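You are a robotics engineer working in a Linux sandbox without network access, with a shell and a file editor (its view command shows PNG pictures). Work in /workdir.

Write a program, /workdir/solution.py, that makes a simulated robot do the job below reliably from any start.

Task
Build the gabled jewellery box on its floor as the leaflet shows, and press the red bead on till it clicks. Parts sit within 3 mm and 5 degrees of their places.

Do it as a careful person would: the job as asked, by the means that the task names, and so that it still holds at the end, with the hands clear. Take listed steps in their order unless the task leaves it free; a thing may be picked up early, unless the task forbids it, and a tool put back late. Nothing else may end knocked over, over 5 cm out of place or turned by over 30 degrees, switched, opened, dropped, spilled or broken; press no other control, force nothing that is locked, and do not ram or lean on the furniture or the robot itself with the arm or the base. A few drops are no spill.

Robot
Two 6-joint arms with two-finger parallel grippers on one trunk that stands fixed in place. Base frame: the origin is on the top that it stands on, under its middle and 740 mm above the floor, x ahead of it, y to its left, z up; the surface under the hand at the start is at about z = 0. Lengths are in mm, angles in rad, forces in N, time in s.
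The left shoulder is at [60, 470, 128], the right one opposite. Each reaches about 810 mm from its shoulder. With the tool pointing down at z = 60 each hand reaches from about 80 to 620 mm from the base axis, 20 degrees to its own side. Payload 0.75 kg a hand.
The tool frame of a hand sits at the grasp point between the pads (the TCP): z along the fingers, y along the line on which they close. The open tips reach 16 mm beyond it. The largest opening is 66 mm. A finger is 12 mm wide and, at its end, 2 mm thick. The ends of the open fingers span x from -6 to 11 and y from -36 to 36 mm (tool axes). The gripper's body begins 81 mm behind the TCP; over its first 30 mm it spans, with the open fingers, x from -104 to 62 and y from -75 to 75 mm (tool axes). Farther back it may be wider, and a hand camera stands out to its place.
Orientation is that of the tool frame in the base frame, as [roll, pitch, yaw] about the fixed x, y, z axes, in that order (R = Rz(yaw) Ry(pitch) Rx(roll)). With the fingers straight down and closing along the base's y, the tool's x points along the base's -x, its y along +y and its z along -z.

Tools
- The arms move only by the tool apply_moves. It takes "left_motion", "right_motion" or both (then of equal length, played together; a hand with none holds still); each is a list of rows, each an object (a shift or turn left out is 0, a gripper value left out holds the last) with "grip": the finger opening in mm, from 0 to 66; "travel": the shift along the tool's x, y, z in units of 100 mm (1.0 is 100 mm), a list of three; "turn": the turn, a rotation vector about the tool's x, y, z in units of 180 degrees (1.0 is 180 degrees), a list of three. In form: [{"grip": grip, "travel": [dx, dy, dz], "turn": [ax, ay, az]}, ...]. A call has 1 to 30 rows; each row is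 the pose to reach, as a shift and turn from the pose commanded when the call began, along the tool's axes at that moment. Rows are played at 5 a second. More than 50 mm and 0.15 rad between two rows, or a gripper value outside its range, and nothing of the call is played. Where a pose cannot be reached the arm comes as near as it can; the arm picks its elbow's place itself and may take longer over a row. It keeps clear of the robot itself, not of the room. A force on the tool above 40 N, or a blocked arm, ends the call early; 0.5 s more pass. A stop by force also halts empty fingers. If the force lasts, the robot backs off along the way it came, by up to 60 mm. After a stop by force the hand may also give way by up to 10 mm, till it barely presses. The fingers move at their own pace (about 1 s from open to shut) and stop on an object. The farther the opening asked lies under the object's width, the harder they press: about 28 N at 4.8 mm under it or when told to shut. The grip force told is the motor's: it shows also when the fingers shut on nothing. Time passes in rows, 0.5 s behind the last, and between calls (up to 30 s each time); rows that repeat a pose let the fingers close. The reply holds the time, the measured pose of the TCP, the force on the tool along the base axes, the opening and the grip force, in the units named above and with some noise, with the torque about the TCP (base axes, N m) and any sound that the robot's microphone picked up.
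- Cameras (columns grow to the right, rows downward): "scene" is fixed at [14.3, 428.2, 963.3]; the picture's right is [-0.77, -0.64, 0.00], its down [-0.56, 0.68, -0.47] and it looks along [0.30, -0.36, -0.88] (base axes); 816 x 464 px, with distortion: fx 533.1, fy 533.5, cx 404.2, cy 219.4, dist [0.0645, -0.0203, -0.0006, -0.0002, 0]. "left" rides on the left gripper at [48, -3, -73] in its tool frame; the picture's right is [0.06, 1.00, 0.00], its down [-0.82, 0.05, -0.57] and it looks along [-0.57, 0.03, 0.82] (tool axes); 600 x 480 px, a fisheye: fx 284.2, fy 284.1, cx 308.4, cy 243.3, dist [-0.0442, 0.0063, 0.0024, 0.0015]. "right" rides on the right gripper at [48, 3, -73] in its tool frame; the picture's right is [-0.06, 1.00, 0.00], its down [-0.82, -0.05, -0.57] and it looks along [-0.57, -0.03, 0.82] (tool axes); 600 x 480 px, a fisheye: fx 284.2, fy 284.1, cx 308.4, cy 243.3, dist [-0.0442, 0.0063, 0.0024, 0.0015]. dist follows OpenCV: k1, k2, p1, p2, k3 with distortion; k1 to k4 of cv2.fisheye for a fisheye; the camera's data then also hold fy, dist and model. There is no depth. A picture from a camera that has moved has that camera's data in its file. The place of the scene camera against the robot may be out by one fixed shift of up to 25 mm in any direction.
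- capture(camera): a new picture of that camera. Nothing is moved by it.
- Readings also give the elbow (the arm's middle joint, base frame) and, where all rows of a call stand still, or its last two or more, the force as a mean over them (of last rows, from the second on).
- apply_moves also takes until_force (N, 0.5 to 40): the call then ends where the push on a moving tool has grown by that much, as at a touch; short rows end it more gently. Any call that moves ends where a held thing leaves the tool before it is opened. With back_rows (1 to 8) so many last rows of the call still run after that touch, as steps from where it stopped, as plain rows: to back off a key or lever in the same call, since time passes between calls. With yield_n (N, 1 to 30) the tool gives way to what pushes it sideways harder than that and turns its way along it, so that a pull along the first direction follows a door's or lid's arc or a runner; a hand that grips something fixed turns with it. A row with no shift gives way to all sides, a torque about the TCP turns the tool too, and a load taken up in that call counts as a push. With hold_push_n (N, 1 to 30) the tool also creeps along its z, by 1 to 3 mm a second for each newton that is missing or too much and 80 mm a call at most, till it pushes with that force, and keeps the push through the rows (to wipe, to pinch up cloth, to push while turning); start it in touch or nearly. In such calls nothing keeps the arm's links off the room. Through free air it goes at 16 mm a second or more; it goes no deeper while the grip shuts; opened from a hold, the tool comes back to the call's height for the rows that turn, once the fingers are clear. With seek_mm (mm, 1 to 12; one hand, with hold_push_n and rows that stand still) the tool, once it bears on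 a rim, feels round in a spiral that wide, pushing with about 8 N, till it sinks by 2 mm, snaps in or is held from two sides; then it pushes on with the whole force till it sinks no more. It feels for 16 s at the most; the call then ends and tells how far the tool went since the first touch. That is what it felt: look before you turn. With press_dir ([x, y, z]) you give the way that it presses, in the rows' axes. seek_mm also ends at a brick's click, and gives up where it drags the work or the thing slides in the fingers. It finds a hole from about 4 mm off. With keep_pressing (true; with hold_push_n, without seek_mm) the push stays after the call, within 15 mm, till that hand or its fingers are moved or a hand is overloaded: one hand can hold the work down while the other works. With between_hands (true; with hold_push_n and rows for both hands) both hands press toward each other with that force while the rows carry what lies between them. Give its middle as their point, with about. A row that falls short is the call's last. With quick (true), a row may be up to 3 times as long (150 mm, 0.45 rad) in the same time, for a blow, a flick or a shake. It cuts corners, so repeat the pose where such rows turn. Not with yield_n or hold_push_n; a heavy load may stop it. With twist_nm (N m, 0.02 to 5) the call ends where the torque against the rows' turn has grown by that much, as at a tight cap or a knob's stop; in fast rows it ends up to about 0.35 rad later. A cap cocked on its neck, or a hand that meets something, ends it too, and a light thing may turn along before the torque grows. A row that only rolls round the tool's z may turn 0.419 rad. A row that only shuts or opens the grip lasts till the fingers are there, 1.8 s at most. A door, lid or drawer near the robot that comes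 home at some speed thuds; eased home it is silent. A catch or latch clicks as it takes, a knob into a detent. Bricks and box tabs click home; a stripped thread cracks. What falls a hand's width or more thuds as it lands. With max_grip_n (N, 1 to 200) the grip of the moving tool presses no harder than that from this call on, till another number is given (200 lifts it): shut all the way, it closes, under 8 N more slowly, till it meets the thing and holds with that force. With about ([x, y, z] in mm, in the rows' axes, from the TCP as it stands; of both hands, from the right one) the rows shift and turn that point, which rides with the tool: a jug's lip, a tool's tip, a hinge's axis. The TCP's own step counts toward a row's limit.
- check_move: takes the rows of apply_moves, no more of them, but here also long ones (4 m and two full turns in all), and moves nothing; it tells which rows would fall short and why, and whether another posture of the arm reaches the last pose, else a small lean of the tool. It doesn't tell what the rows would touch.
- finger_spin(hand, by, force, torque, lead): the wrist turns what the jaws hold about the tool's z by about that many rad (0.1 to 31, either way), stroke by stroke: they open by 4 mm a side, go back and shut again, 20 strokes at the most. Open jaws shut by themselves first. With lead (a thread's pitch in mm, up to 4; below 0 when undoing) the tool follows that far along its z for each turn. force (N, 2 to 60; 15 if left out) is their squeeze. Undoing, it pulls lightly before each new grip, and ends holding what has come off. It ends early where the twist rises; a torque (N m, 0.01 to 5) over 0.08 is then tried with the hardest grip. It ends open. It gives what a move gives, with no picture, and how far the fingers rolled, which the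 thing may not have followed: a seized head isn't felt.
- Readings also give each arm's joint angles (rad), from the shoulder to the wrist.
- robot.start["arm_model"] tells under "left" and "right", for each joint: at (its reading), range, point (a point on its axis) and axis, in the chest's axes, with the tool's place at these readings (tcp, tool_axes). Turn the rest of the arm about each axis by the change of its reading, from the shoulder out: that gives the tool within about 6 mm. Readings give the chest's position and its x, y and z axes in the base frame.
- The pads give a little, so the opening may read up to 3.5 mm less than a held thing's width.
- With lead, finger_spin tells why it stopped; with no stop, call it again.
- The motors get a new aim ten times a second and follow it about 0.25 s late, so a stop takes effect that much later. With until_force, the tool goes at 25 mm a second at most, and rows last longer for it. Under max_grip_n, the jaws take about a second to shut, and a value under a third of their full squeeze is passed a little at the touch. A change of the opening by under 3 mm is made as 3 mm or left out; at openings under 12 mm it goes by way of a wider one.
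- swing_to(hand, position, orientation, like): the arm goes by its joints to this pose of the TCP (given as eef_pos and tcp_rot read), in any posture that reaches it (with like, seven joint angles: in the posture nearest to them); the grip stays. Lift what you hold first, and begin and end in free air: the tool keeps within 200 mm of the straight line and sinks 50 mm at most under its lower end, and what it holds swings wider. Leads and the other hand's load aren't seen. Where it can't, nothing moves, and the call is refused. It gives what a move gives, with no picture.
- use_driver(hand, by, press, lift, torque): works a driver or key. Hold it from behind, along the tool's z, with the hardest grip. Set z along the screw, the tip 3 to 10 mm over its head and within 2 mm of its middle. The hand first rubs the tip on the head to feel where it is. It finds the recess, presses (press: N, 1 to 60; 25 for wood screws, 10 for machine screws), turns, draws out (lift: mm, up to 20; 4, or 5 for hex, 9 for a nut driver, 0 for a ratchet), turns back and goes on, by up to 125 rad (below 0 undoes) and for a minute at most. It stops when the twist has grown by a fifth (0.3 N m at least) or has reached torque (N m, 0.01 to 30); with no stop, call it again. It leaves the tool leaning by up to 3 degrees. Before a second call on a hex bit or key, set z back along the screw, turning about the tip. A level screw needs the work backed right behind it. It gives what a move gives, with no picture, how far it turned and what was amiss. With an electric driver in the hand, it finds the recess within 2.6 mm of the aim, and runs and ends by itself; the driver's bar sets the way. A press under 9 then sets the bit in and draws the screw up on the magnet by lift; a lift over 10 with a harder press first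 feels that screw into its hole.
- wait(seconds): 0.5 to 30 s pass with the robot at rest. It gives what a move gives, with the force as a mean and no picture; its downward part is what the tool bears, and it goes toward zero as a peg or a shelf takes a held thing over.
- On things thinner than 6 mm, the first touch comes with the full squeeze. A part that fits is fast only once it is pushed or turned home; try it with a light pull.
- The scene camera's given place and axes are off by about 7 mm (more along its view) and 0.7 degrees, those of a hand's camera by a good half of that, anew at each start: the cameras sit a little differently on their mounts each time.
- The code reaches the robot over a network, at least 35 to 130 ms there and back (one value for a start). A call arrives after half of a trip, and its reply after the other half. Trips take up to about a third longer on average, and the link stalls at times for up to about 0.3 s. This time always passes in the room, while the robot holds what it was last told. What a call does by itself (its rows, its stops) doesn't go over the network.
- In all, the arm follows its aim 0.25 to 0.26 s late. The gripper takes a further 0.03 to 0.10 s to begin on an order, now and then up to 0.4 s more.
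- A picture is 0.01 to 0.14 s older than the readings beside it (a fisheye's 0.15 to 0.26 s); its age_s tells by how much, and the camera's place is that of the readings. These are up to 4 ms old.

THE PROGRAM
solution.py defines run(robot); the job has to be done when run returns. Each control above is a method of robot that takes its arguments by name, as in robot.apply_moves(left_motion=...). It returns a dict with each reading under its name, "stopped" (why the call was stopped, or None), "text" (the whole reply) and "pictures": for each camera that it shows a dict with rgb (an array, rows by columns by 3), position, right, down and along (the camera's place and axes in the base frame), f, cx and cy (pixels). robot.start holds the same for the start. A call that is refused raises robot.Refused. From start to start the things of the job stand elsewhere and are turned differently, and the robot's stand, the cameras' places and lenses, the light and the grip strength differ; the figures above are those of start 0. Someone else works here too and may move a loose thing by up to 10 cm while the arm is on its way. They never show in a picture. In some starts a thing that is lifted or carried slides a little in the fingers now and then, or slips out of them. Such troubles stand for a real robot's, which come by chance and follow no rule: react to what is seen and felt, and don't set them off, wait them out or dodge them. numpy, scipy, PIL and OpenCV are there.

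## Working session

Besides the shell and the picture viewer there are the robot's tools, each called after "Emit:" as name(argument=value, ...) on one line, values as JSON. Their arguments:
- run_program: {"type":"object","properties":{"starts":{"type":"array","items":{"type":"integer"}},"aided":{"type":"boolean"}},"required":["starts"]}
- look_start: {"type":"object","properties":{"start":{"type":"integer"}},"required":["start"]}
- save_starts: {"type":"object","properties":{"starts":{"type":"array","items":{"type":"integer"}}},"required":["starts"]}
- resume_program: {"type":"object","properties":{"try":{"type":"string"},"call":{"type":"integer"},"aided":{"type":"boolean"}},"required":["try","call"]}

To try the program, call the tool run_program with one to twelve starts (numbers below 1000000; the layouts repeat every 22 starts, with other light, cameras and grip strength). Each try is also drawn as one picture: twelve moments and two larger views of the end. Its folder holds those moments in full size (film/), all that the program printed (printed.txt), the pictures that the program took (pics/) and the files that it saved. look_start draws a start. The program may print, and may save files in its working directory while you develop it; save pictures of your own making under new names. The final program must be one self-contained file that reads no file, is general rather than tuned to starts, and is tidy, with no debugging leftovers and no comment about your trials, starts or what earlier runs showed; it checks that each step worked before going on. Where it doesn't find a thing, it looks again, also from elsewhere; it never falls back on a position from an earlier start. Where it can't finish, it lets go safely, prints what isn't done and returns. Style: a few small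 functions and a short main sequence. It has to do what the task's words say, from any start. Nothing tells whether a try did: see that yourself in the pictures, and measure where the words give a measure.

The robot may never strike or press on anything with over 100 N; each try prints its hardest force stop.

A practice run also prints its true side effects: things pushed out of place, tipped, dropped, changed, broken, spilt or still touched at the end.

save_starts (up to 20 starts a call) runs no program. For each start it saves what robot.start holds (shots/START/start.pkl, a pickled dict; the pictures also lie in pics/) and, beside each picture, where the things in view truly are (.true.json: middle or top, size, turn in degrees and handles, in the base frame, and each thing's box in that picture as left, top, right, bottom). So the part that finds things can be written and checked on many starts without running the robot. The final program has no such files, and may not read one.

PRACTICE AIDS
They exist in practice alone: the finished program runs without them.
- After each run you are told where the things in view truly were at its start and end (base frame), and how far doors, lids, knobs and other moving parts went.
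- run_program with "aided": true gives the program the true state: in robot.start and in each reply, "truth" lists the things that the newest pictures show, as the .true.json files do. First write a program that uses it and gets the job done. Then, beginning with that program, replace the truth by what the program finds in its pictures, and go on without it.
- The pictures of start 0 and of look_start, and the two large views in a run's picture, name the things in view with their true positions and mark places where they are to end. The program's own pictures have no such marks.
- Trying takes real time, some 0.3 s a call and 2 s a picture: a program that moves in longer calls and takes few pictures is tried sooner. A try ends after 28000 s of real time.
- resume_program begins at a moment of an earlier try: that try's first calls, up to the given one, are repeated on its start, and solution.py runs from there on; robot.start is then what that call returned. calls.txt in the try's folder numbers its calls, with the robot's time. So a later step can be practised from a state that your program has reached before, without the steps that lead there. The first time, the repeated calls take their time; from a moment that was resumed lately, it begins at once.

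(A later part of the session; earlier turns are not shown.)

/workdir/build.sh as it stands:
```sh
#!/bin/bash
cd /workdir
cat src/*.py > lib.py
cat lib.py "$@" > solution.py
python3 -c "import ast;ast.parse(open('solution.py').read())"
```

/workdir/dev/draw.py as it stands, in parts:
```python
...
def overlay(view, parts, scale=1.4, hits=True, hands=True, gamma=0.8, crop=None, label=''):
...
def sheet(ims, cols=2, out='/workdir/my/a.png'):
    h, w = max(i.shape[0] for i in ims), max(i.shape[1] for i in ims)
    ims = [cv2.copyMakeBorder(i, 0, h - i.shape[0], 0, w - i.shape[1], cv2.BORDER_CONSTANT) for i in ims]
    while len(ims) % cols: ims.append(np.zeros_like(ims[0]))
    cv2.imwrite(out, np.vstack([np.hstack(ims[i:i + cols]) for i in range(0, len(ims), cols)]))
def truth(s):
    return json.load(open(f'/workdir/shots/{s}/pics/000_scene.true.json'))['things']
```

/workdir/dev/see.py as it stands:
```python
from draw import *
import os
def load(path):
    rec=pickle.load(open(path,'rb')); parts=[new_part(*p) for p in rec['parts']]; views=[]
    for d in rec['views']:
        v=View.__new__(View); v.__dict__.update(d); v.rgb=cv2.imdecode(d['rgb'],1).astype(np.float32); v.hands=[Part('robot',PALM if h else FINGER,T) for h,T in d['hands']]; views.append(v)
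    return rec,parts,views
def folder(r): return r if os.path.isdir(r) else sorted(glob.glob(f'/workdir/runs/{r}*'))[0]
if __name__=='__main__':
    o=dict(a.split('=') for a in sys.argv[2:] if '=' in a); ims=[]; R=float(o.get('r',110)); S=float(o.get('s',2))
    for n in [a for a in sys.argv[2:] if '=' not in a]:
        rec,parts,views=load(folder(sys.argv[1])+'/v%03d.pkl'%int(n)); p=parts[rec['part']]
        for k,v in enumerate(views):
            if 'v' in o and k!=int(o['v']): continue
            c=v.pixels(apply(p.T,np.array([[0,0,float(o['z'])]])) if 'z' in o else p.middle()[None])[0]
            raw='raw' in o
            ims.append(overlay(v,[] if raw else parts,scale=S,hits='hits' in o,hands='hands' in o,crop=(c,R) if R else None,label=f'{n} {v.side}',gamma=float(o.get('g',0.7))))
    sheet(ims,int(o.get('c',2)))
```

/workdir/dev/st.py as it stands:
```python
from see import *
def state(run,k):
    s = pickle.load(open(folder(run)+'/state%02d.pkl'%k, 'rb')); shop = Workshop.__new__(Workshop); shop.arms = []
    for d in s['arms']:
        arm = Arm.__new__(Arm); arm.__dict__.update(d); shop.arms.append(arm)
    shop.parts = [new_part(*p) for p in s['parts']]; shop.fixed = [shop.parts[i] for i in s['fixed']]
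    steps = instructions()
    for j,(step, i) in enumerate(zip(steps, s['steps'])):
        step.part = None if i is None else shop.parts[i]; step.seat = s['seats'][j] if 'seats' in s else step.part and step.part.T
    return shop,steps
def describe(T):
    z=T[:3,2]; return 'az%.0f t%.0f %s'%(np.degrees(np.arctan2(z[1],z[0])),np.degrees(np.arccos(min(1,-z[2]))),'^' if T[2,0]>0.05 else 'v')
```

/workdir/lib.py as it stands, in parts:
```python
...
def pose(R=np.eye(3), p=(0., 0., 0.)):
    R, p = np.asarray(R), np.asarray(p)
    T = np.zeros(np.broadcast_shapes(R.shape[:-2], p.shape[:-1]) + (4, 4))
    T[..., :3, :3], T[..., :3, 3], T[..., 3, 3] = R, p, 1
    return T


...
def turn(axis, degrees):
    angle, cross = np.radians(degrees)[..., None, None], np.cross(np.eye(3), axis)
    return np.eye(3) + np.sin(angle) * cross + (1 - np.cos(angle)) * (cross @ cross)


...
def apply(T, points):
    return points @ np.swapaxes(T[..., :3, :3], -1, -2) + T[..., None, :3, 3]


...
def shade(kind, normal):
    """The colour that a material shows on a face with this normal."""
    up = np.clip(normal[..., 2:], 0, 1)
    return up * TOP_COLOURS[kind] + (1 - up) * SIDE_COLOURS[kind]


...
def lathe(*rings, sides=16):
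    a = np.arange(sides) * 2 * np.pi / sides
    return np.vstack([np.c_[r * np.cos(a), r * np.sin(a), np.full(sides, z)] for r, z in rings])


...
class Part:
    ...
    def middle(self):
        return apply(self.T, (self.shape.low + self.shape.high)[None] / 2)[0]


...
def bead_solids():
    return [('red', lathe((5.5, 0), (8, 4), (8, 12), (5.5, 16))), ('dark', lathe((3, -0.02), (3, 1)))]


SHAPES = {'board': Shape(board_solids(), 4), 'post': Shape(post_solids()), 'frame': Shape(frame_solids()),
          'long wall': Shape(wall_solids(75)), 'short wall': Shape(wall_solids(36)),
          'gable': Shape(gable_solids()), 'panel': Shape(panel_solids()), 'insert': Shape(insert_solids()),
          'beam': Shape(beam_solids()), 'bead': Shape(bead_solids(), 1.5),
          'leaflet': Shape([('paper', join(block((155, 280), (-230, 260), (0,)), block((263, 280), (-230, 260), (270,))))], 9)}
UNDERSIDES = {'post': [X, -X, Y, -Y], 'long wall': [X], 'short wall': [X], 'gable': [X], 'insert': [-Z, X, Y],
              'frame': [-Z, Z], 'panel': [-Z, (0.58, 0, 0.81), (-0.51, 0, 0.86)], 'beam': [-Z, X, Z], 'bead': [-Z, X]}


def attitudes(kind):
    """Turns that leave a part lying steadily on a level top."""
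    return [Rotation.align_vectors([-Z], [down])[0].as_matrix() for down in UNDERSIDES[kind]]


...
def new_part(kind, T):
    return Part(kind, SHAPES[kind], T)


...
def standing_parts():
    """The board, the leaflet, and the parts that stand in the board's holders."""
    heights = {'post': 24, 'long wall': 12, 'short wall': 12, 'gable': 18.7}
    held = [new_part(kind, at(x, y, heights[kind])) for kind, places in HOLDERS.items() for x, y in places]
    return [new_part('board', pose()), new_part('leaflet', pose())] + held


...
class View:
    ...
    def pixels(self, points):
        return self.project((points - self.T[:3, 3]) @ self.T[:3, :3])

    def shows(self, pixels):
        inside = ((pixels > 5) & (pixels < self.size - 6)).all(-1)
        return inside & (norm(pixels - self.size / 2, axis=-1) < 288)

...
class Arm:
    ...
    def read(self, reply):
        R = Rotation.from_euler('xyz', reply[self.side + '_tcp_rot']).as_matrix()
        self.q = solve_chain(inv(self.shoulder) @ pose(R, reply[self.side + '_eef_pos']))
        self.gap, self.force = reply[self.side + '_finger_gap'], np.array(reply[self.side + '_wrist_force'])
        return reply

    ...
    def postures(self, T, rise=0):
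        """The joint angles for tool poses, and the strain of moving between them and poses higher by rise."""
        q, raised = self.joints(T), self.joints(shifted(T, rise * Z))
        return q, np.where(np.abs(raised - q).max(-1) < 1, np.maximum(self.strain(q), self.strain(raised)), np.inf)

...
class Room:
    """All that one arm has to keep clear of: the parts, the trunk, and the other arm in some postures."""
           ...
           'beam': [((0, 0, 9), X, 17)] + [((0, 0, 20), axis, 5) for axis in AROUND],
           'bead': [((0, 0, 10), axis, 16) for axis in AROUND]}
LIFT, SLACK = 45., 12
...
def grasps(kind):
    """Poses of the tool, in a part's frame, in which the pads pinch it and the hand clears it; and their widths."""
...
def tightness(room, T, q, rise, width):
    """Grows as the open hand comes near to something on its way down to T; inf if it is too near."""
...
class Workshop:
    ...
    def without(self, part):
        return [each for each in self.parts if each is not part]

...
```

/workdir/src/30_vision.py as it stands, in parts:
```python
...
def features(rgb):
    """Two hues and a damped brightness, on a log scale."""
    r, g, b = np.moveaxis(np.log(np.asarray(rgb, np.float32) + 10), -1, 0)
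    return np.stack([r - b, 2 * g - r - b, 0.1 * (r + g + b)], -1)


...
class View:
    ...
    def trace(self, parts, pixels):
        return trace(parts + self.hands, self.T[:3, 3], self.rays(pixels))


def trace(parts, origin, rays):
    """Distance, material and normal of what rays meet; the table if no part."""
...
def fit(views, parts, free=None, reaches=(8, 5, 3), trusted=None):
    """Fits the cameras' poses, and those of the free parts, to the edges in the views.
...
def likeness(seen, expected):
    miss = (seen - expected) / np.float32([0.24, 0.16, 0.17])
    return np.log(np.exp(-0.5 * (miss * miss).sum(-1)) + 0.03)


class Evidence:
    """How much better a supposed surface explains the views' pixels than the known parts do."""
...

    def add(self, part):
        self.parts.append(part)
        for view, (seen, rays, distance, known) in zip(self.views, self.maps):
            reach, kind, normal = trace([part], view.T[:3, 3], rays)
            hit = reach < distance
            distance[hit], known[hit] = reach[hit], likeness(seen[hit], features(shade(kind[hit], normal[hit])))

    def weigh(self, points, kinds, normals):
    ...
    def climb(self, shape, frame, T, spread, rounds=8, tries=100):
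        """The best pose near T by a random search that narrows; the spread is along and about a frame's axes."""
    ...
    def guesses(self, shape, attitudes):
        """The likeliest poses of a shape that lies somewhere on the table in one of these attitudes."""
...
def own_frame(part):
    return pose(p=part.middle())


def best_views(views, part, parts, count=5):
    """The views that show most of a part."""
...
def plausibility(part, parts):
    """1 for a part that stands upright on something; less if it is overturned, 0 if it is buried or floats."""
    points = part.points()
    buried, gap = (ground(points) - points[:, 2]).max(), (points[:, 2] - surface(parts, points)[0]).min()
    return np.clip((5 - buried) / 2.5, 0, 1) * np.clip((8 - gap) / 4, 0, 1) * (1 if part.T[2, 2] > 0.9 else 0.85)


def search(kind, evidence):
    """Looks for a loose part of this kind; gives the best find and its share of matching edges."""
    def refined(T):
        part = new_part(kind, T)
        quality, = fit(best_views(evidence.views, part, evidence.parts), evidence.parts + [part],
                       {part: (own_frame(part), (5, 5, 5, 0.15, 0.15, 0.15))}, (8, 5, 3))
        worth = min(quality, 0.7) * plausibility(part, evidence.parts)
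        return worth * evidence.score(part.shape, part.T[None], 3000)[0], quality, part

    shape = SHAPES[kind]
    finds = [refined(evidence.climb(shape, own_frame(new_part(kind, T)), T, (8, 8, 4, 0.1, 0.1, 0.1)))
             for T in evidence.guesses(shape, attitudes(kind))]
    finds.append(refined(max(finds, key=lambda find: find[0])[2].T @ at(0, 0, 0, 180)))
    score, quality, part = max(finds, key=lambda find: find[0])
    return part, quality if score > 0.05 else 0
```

```bash
cd /workdir
cd dev; export OMP_NUM_THREADS=1; cat > t9.py <<'E'
from st import *
shop,steps=state('026_start4',14); step=steps[14]
part=[p for p in shop.parts if p.kind=='beam'][0]; print(part.T.round(2))
held,widths=grasps('beam'); print(len(held),np.unique(widths,return_counts=True))
rooms=[Room(a,shop.without(part)) for a in shop.arms]
for room in rooms:
    (qs,tk),(qe,pt)=room.arm.postures(part.T@held,LIFT),room.arm.postures(step.goals[:,None]@held,38)
    print(room.arm.side,'take',np.isfinite(tk).sum(),'put',np.isfinite(pt).sum(1),'both',np.isfinite(tk+pt).sum(1))
    ts=np.array([tightness(room,part.T@held[k],qs[k],LIFT,widths[k]) if np.isfinite(tk[k]) else np.inf for k in range(len(held))])
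    te=np.array([[tightness(room,step.goals[g]@held[k],qe[g,k],38,widths[k]) if np.isfinite(pt[g,k]) else np.inf for k in range(len(held))] for g in (0,1)])
    print('  clear take',np.isfinite(ts).sum(),np.isfinite(ts[widths>10]).sum(),'put',np.isfinite(te).sum(1),np.isfinite(te[:,widths>10]).sum(1))
    print('  ',[ (describe(step.goals[g]@held[k]),int(widths[k])) for g,k in zip(*np.nonzero(np.isfinite(te)))][:30])
for k in range(0,len(held),1):
    if widths[k]>10 or k%8==0: print(describe(held[k]),widths[k],end='; ')
E
python3 t9.py
```

```text
[[  -0.12   -0.98    0.13 -176.1 ]
 [  -0.99    0.13    0.01  -60.06]
 [  -0.02   -0.12   -0.99   21.67]
 [   0.      0.      0.      1.  ]]
282 (array([ 5, 17]), array([184,  98]))
left take 6 put [63 63] both [6 0]
  clear take 0 0 put [43 43] [17 17]
   [('az-90 t35 ^', 17), ('az-90 t40 ^', 17), ('az-90 t45 ^', 17), ('az-90 t50 ^', 17), ('az-90 t55 ^', 17), ('az-90 t60 ^', 17), ('az-90 t65 ^', 17), ('az-90 t70 ^', 17), ('az-90 t75 ^', 17), ('az-90 t70 v', 17), ('az-90 t65 v', 17), ('az-90 t60 v', 17), ('az-90 t55 v', 17), ('az-90 t50 v', 17), ('az-90 t45 v', 17), ('az-90 t40 v', 17), ('az-90 t35 v', 17), ('az-90 t55 ^', 5), ('az-90 t60 ^', 5), ('az-90 t65 ^', 5), ('az-90 t70 ^', 5), ('az-90 t75 ^', 5), ('az-90 t70 v', 5), ('az-90 t65 v', 5), ('az-30 t55 ^', 5), ('az-30 t60 ^', 5), ('az-30 t65 ^', 5), ('az-30 t70 ^', 5), ('az-30 t75 ^', 5), ('az-30 t70 v', 5)]
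right take 53 put [131 131] both [22 31]
  clear take 0 0 put [110 110] [31 31]
   [('az90 t70 v', 17), ('az90 t65 v', 17), ('az90 t60 v', 17), ('az90 t55 v', 17), ('az90 t50 v', 17), ('az90 t45 v', 17), ('az90 t40 v', 17), ('az90 t35 v', 17), ('az90 t30 v', 17), ('az90 t25 v', 17), ('az90 t20 v', 17), ('az90 t15 v', 17), ('az90 t10 v', 17), ('az90 t5 v', 17), ('az0 t0 v', 17), ('az0 t0 v', 17), ('az90 t5 ^', 17), ('az90 t10 ^', 17), ('az90 t15 ^', 17), ('az90 t20 ^', 17), ('az90 t25 ^', 17), ('az90 t30 ^', 17), ('az90 t35 ^', 17), ('az90 t40 ^', 17), ('az90 t45 ^', 17), ('az90 t50 ^', 17), ('az90 t55 ^', 17), ('az90 t60 ^', 17), ('az90 t65 ^', 17), ('az90 t70 ^', 17)]
az90 t120 v 17; az90 t115 v 17; az90 t110 v 17; az90 t105 v 17; az90 t100 v 17; az90 t95 v 17; az90 t90 v 17; az90 t85 v 17; az90 t80 v 17; az90 t75 v 17; az90 t70 v 17; az90 t65 v 17; az90 t60 v 17; az90 t55 v 17; az90 t50 v 17; az90 t45 v 17; az90 t40 v 17; az90 t35 v 17; az90 t30 v 17; az90 t25 v 17; az90 t20 v 17; az90 t15 v 17; az90 t10 v 17; az90 t5 v 17; az0 t0 v 17; az-90 t5 ^ 17; az-90 t10 ^ 17; az-90 t15 ^ 17; az-90 t20 ^ 17; az-90 t25 ^ 17; az-90 t30 ^ 17; az-90 t35 ^ 17; az-90 t40 ^ 17; az-90 t45 ^ 17; az-90 t50 ^ 17; az-90 t55 ^ 17; az-90 t60 ^ 17; az-90 t65 ^ 17; az-90 t70 ^ 17; az-90 t75 ^ 17; az-90 t80 ^ 17; az-90 t85 ^ 17; az-90 t90 ^ 17; az-90 t95 ^ 17; az-90 t100 ^ 17; az-90 t105 ^ 17; az-90 t110 ^ 17; az-90 t115 ^ 17; az-90 t120 ^ 17; az-90 t120 v 17; az-90 t115 v 17; az-90 t110 v 17; az-90 t105 v 17; az-90 t100 v 17; az-90 t95 v 17; az-90 t90 v 17; az-90 t85 v 17; az-90 t80 v 17; az-90 t75 v 17; az-90 t70 v 17; az-90 t65 v 17; az-90 t60 v 17; az-90 t55 v 17; az-90 t50 v 17; az-90 t45 v 17; az-90 t40 v 17; az-90 t35 v 17; az-90 t30 v 17; az-90 t25 v 17; az-90 t20 v 17; az-90 t15 v 17; az-90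 t10 v 17; az-90 t5 v 17; az0 t0 v 17; az90 t5 ^ 17; az90 t10 ^ 17; az90 t15 ^ 17; az90 t20 ^ 17; az90 t25 ^ 17; az90 t30 ^ 17; az90 t35 ^ 17; az90 t40 ^ 17; az90 t45 ^ 17; az90 t50 ^ 17; az90 t55 ^ 17; az90 t60 ^ 17; az90 t65 ^ 17; az90 t70 ^ 17; az90 t75 ^ 17; az90 t80 ^ 17; az90 t85 ^ 17; az90 t90 ^ 17; az90 t95 ^ 17; az90 t100 ^ 17; az90 t105 ^ 17; az90 t110 ^ 17; az90 t115 ^ 17; az90 t120 ^ 17; az-90 t5 ^ 5; az-90 t75 ^ 5; az90 t10 ^ 5; az120 t70 v 5; az-60 t15 ^ 5; az-60 t65 v 5; az120 t20 ^ 5; az150 t15 v 5; az-30 t55 ^ 5; az-30 t10 v 5; az150 t60 ^ 5; az180 t10 v 5; az-0 t60 ^ 5; az-0 t15 v 5; az180 t55 ^ 5; az-150 t15 v 5; az30 t55 ^ 5; az30 t10 v 5; az-150 t60 ^ 5; az-120 t5 v 5; az60 t65 ^ 5; az0 t0 v 5; az-120 t70 ^ 5; 
```

```bash
cd /workdir && grep -h -o -E "heard[^|]*" runs/02*/log.txt | sort | uniq -c; ls my/survey*.pkl runs/*/survey*.pkl; python3 - <<'E'
import re
def sub(path, old, new, count=1):
    s=open(path).read(); assert old in s, (path, old); open(path,'w').write(s.replace(old,new,count))
open('dev/ed.py','w').write('''def sub(path, old, new, count=1):
    path='/workdir/src/'+{'geom':'10_geom','kit':'20_kit','vis':'30_vision','arm':'40_arm','plan':'50_plan','work':'60_work','main':'90_main'}[path]+'.py'
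    s=open(path).read(); assert old in s, (path, old); open(path,'w').write(s.replace(old,new,count))
''')
E
cd dev && python3 - <<'E'
from ed import sub
sub('kit',"lathe((5.5, 0), (8, 4), (8, 12), (5.5, 16))","lathe((7.5, 0), (8, 9), (3.5, 16), sides=24)")
sub('kit',"'bead': [-Z, X]}","'bead': [-Z, (1, 0, -0.055)]}")
sub('plan',"'bead': [((0, 0, 10), axis, 16)","'bead': [((0, 0, 9), axis, 16)")
sub('vis','''    def add(self, part):
        self.parts.append(part)
        for view, (seen, rays, distance, known) in zip(self.views, self.maps):
            reach, kind, normal = trace([part], view.T[:3, 3], rays)
            hit = reach < distance
            distance[hit], known[hit] = reach[hit], likeness(seen[hit], features(shade(kind[hit], normal[hit])))
''','''    def covered(self, part):
        """For each view: its maps, the pixels that a part would cover, and the part's distance and likeness there."""
        for view, (seen, rays, distance, known) in zip(self.views, self.maps):
            reach, kind, normal = trace([part], view.T[:3, 3], rays)
            hit = reach < distance
            yield distance, known, hit, reach[hit], likeness(seen[hit], features(shade(kind[hit], normal[hit])))

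    def gain(self, part):
        return sum(np.nansum(fitting - known[hit]) for _, known, hit, _, fitting in self.covered(part))

    def add(self, part):
        self.parts.append(part)
        for distance, known, hit, reach, fitting in self.covered(part):
            distance[hit], known[hit] = reach, fitting
''')
sub('vis',open('/workdir/src/30_vision.py').read().split("def search(")[1],'''kind, evidence):
    """Looks for a loose part of this kind; gives the best find and its share of matching edges."""
    shape = SHAPES[kind]
    spread = np.array((5, 5, 1, 0.002, 0.002, 0.3) if kind == 'bead' else (6, 6, 4, 0.12, 0.12, 0.12))

    def refined(T):
        part = new_part(kind, T)
        quality, = fit(best_views(evidence.views, part, evidence.parts), evidence.parts + [part],
                       {part: (own_frame(part), spread)}, (8, 5, 3))
        return evidence.gain(part) * plausibility(part, evidence.parts), quality, part

    finds = [refined(evidence.climb(shape, own_frame(new_part(kind, T)), T, spread))
             for T in evidence.guesses(shape, attitudes(kind))]
    gain, quality, part = max(finds, key=lambda find: find[0] * min(find[1], 0.6))
    if kind in TWINS:
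        twin = new_part(kind, part.T @ TWINS[kind])
        if evidence.gain(twin) * plausibility(twin, evidence.parts) > gain:
            gain, quality, part = refined(twin.T)
    return part, quality if gain > 0 else 0
''')
sub('vis',''' * (1 if part.T[2, 2] > 0.9 else 0.85)''',''' * (1 if part.T[2, 2] > 0.9 else 0.97)''')
sub('kit','''

def attitudes(''','''TWINS = {'panel': pose(turn(Z, 180)), 'beam': pose(turn(Y, 180), 10.6 * Z)}


def attitudes(''')
E
cat > t4.py <<'E'
from see import *
import re
for a in sys.argv[1:]:
    path=f'/workdir/my/survey{a}.pkl' if a.isdigit() else sorted(glob.glob(folder(a)+'/survey*.pkl'))[0]; s=int(re.findall(r'\d+',a)[-1])%22
    rec,parts,views=load(path)
    tr=truth(s); off=np.array([[t['centre'][0]-95,-70,0] for t in tr if 'post' in t['name']]).max(0)
    line=f'{s}'; t0=time.time(); ev=Evidence(views,standing_parts())
    for kind in ('frame','insert','panel','panel','beam','bead'):
        p,q=search(kind,ev); g=ev.gain(p); tw=ev.gain(new_part(kind,p.T@TWINS[kind])) if kind in TWINS else 0; ev.add(p)
        t=min((t for t in tr if t['name'].endswith(kind)),key=lambda t:norm(t['centre']-off-p.middle()))
        yaw=np.degrees(np.arctan2(p.T[1,0],p.T[0,0]))-90
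        line+=f" | {kind[:4]} q{q:.2f} g{g:.0f}/{tw:.0f} e{norm(t['centre']-off-p.middle()):.1f} y{(yaw-t['yaw']+180)%360-180:.0f} t{np.degrees(np.arccos(p.T[2,2])):.0f}/{t['tilt']:.0f}"
    print(line,'%.0fs'%(time.time()-t0),flush=True)
E
cd .. && ./build.sh && cd dev && export OMP_NUM_THREADS=1 && (python3 t4.py 026_start4 026_start13 12 7 > /tmp/o1 & python3 t4.py 026_start0 15 18 9 > /tmp/o2; wait; cat /tmp/o1 /tmp/o2)
```

```text
my/survey0.pkl
my/survey12.pkl
my/survey13.pkl
my/survey15.pkl
my/survey16.pkl
my/survey18.pkl
my/survey4.pkl
my/survey7.pkl
runs/016_start13/survey.pkl
runs/017_start13/survey.pkl
runs/018_start0/survey001.pkl
runs/018_start13/survey001.pkl
runs/018_start4/survey001.pkl
runs/018_start7/survey001.pkl
runs/025_start0/survey001.pkl
runs/025_start13/survey001.pkl
runs/025_start4/survey001.pkl
runs/026_start0/survey001.pkl
runs/026_start13/survey001.pkl
runs/026_start13/survey130.pkl
runs/026_start4/survey001.pkl
4 | fram q0.81 g62308/0 e0.3 y-180 t0/0 | inse q0.84 g20929/0 e0.7 y-0 t0/0 | pane q0.95 g39292/37647 e0.3 y0 t1/0 | pane q0.80 g23949/22966 e0.8 y-0 t8/9 | beam q0.61 g8550/8775 e16.5 y-0 t7/7 | bead q0.88 g469/0 e2.2 y-175 t0/0 68s
13 | fram q0.87 g73522/0 e0.3 y0 t0/0 | inse q0.83 g27134/0 e0.2 y-180 t1/0 | pane q0.78 g34944/33306 e0.5 y-0 t1/0 | pane q0.95 g43397/41531 e0.4 y0 t1/0 | beam q0.74 g3614/3619 e2.5 y179 t2/0 | bead q0.73 g113/0 e2.3 y-94 t0/0 70s
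12 | fram q0.80 g59605/0 e0.2 y-180 t0/0 | inse q0.84 g22998/0 e0.5 y-0 t0/0 | pane q0.91 g45785/43546 e0.2 y0 t0/0 | pane q0.95 g38820/37307 e0.2 y-0 t1/0 | beam q0.79 g9057/9016 e0.6 y180 t1/0 | bead q0.67 g320/0 e1.3 y4 t87/87 67s
7 | fram q0.86 g70814/0 e0.2 y-180 t0/0 | inse q0.86 g26636/0 e0.1 y180 t0/0 | pane q0.87 g21220/20367 e0.3 y0 t7/7 | pane q0.95 g39838/38167 e0.3 y-0 t1/0 | beam q0.79 g3391/3392 e0.7 y180 t8/8 | bead q0.74 g79/0 e3.5 y99 t0/0 69s
0 | fram q0.76 g70005/0 e0.2 y-180 t0/0 | inse q0.88 g23418/0 e0.3 y180 t0/0 | pane q0.92 g44144/42674 e0.2 y-0 t1/0 | pane q0.86 g24194/23469 e0.6 y-0 t0/0 | beam q0.77 g2761/2790 e1.1 y0 t0/0 | bead q0.87 g513/0 e3.5 y-143 t1/0 68s
15 | fram q0.78 g72723/0 e0.3 y0 t0/0 | inse q0.85 g30021/0 e0.2 y-0 t0/0 | pane q0.95 g47948/45874 e0.4 y-0 t1/0 | pane q0.86 g11711/11297 e0.6 y0 t0/0 | beam q0.80 g4699/4681 e0.6 y-179 t16/15 | bead q0.87 g540/0 e2.8 y33 t0/0 66s
18 | fram q0.83 g71185/0 e0.2 y1 t0/0 | inse q0.80 g24707/0 e0.5 y-180 t0/0 | pane q0.91 g44428/42697 e0.2 y0 t1/0 | pane q0.90 g11044/10687 e0.6 y1 t0/0 | beam q0.81 g6247/6275 e0.3 y-1 t11/11 | bead q0.79 g488/0 e3.1 y-150 t0/0 67sTraceback (most recent call last):
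  File "/workdir/dev/t4.py", line 5, in <module>
    rec,parts,views=load(path)
                    ~~~~^^^^^^
  File "/workdir/dev/see.py", line 4, in load
    rec=pickle.load(open(path,'rb')); parts=[new_part(*p) for p in rec['parts']]; views=[]
                    ~~~~^^^^^^^^^^^
FileNotFoundError: [Errno 2] No such file or directory: '/workdir/my/survey9.pkl'
```

```bash
cd /workdir/dev && export OMP_NUM_THREADS=1; cat > t7.py <<'E'
from see import *
ims=[]
rec,parts,views=load(folder('026_start13')+'/v146.pkl'); p=parts[rec['part']]; v=views[0]
ims.append(overlay(v,[p],scale=1.5,hits=False,hands=False,crop=(v.pixels(p.middle()[None])[0],133),gamma=1))
rec,parts,views=load(folder('026_start4')+'/survey001.pkl'); p=[p for p in parts if p.kind=='beam'][0]
c=p.middle()[None]
for v in sorted(views,key=lambda v:norm(v.T[:3,3]-c[0]) if v.shows(v.pixels(c))[0] else 1e9)[:7]:
    ims.append(overlay(v,[],scale=2.5,hits=False,hands=False,crop=(v.pixels(c)[0],80),label='%.0f'%norm(v.T[:3,3]-c[0]),gamma=1))
sheet(ims,4)
E
python3 t7.py
```

```text
(no output)
```

View /workdir/my/a.png

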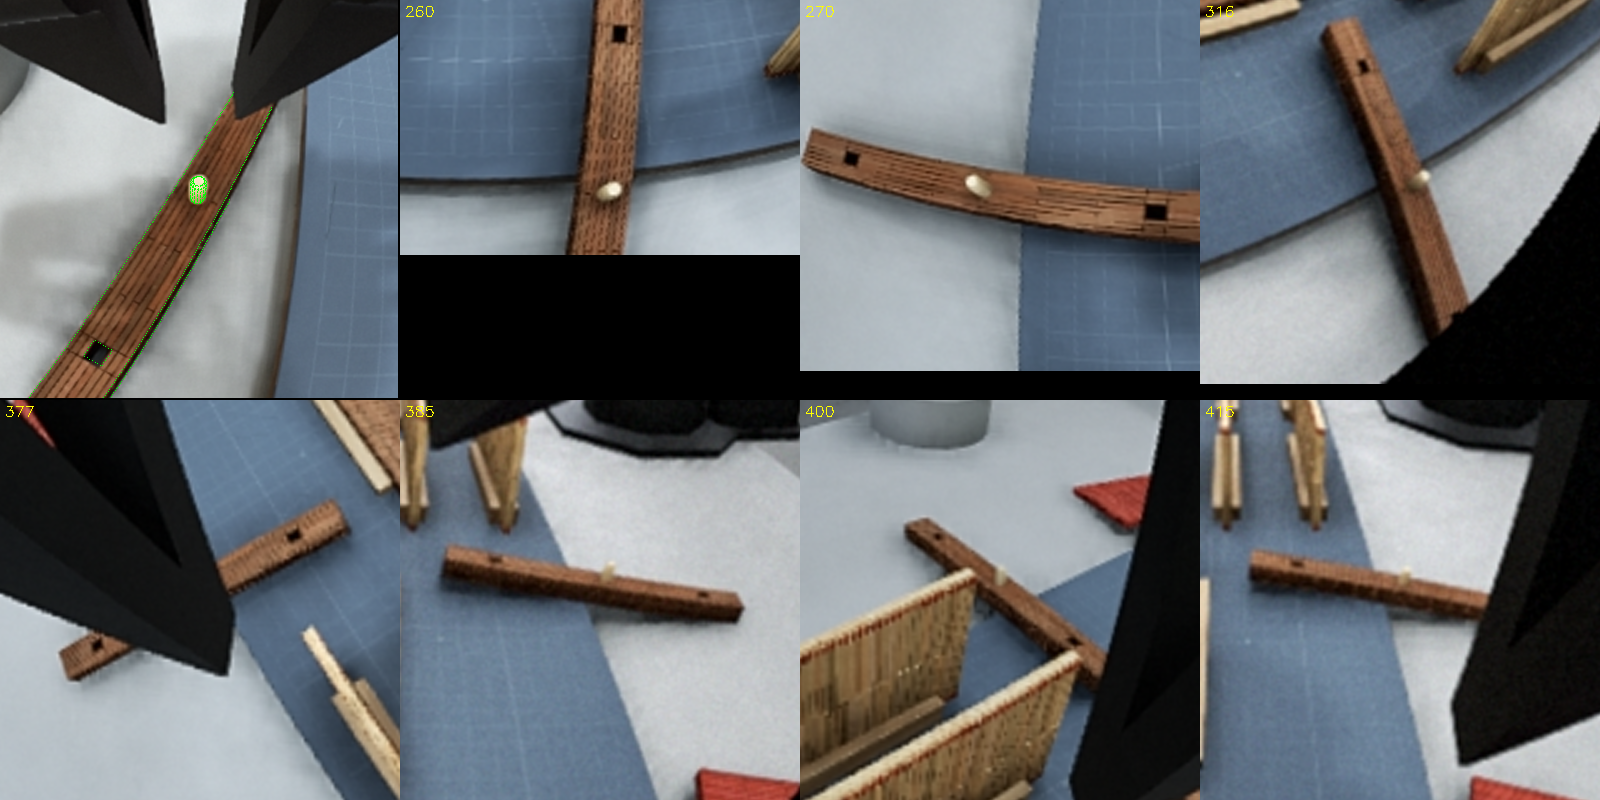

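```bash
cd /workdir/dev && export OMP_NUM_THREADS=1; cat > t7.py <<'E'
from see import *
for run,ns in (('026_start13',(146,147,149,151,153,155)),):
  for n in ns:
    rec,parts,views=load(folder(run)+'/v%03d.pkl'%n); p=[p for p in parts if p.kind=='beam'][0]
    for v in views:
        c=v.pixels(apply(p.T,np.array([[0,0,16.]])))[0]; px=(np.indices((40,40)).reshape(2,-1).T+c.round()-20); px=px[v.shows(px)]
        if not len(px): continue
        d,k,nrm=v.trace(parts,px); W=v.T[:3,3]+v.rays(px)*d[:,None]; L=apply(inv(p.T),W); rgb=v.rgb[px[:,1].astype(int),px[:,0].astype(int)]
        pin=(norm(L[:,:2],axis=1)<2.6)&(L[:,2]>11)&(L[:,2]<21.1); top=(abs(L[:,2]-10.6)<0.01)&(abs(L[:,0])<7); side=(abs(abs(L[:,0])-8.5)<.01)&(L[:,2]>1)&(L[:,2]<9)
        m=lambda s: np.median(rgb[s],0).round() if s.sum()>3 else None
        print(n,v.side,'pin top',m(pin&(nrm[:,2]>.8)),'side',m(pin&(nrm[:,2]<.3)),'| beam top',m(top),'side',m(side))
rec,parts,views=load(folder('026_start4')+'/survey001.pkl')
p=new_part('beam',[p for p in parts if p.kind=='beam'][0].T@TWINS['beam']); parts=[x for x in parts if x.kind!='beam']+[p]
for v in views:
        c=v.pixels(apply(p.T,np.array([[0,0,16.]])))[0]; px=(np.indices((40,40)).reshape(2,-1).T+c.round()-20); px=px[v.shows(px)]
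        if not len(px): continue
        d,k,nrm=v.trace(parts,px); W=v.T[:3,3]+v.rays(px)*d[:,None]; L=apply(inv(p.T),W); rgb=v.rgb[px[:,1].astype(int),px[:,0].astype(int)]
        pin=(norm(L[:,:2],axis=1)<2.6)&(L[:,2]>11)&(L[:,2]<21.1); top=(abs(L[:,2]-10.6)<0.01)&(abs(L[:,0])<7); side=(abs(abs(L[:,0])-8.5)<.01)&(L[:,2]>1)&(L[:,2]<9)
        print(v.side,'pin top',m(pin&(nrm[:,2]>.8)),'side',m(pin&(nrm[:,2]<.3)),'| beam top',m(top),'side',m(side))
E
python3 t7.py
```

```text
146 right pin top [245. 231. 195.] side [206. 176. 127.] | beam top [98. 59. 37.] side [42. 24. 14.]
147 right pin top [62. 56. 41.] side [67. 53. 34.] | beam top [42. 22. 10.] side None
147 left pin top None side [31. 24. 15.] | beam top [97. 76. 63.] side [59. 37. 23.]
149 right pin top [60. 54. 40.] side [62. 48. 29.] | beam top [40. 20.  9.] side None
149 left pin top None side [5. 2. 0.] | beam top [129.  98.  78.] side [53. 32. 19.]
151 right pin top [54. 48. 36.] side [62. 48. 30.] | beam top [39. 19.  9.] side None
151 left pin top None side [10.  5.  1.] | beam top [114.  87.  68.] side [43. 24. 13.]
153 right pin top [225. 216. 189.] side [190. 169. 124.] | beam top [115.  75.  49.] side [64. 37. 23.]
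153 left pin top [206. 202. 188.] side [110.  95.  69.] | beam top [153. 126. 103.] side [38. 20. 11.]
155 left pin top [200. 191. 161.] side [73. 56. 35.] | beam top [110.  74.  51.] side None
155 right pin top [183. 175. 150.] side [198. 172. 129.] | beam top [108.  66.  41.] side [58. 27. 10.]
left pin top None side [2. 1. 1.] | beam top [6. 6. 6.] side [6. 6. 6.]
left pin top None side [168. 141. 107.] | beam top [142.  97.  70.] side [45. 25. 13.]
left pin top [230. 218. 196.] side [98. 80. 56.] | beam top [116.  77.  54.] side [20.  9.  4.]
left pin top None side None | beam top None side None
left pin top None side [168. 147. 109.] | beam top [143.  97.  70.] side [38. 21. 11.]
right pin top [19. 19. 20.] side [20. 20. 20.] | beam top [20. 21. 20.] side [20. 21. 21.]
right pin top [242. 232. 206.] side [162. 146. 114.] | beam top [122.  80.  55.] side [46. 29. 20.]
right pin top [244. 236. 214.] side [150. 132.  98.] | beam top [114.  76.  52.] side [43. 28. 18.]
right pin top None side [156. 140. 114.] | beam top [123.  83.  57.] side [44. 23. 13.]
right pin top None side None | beam top None side [23. 11.  8.]
```

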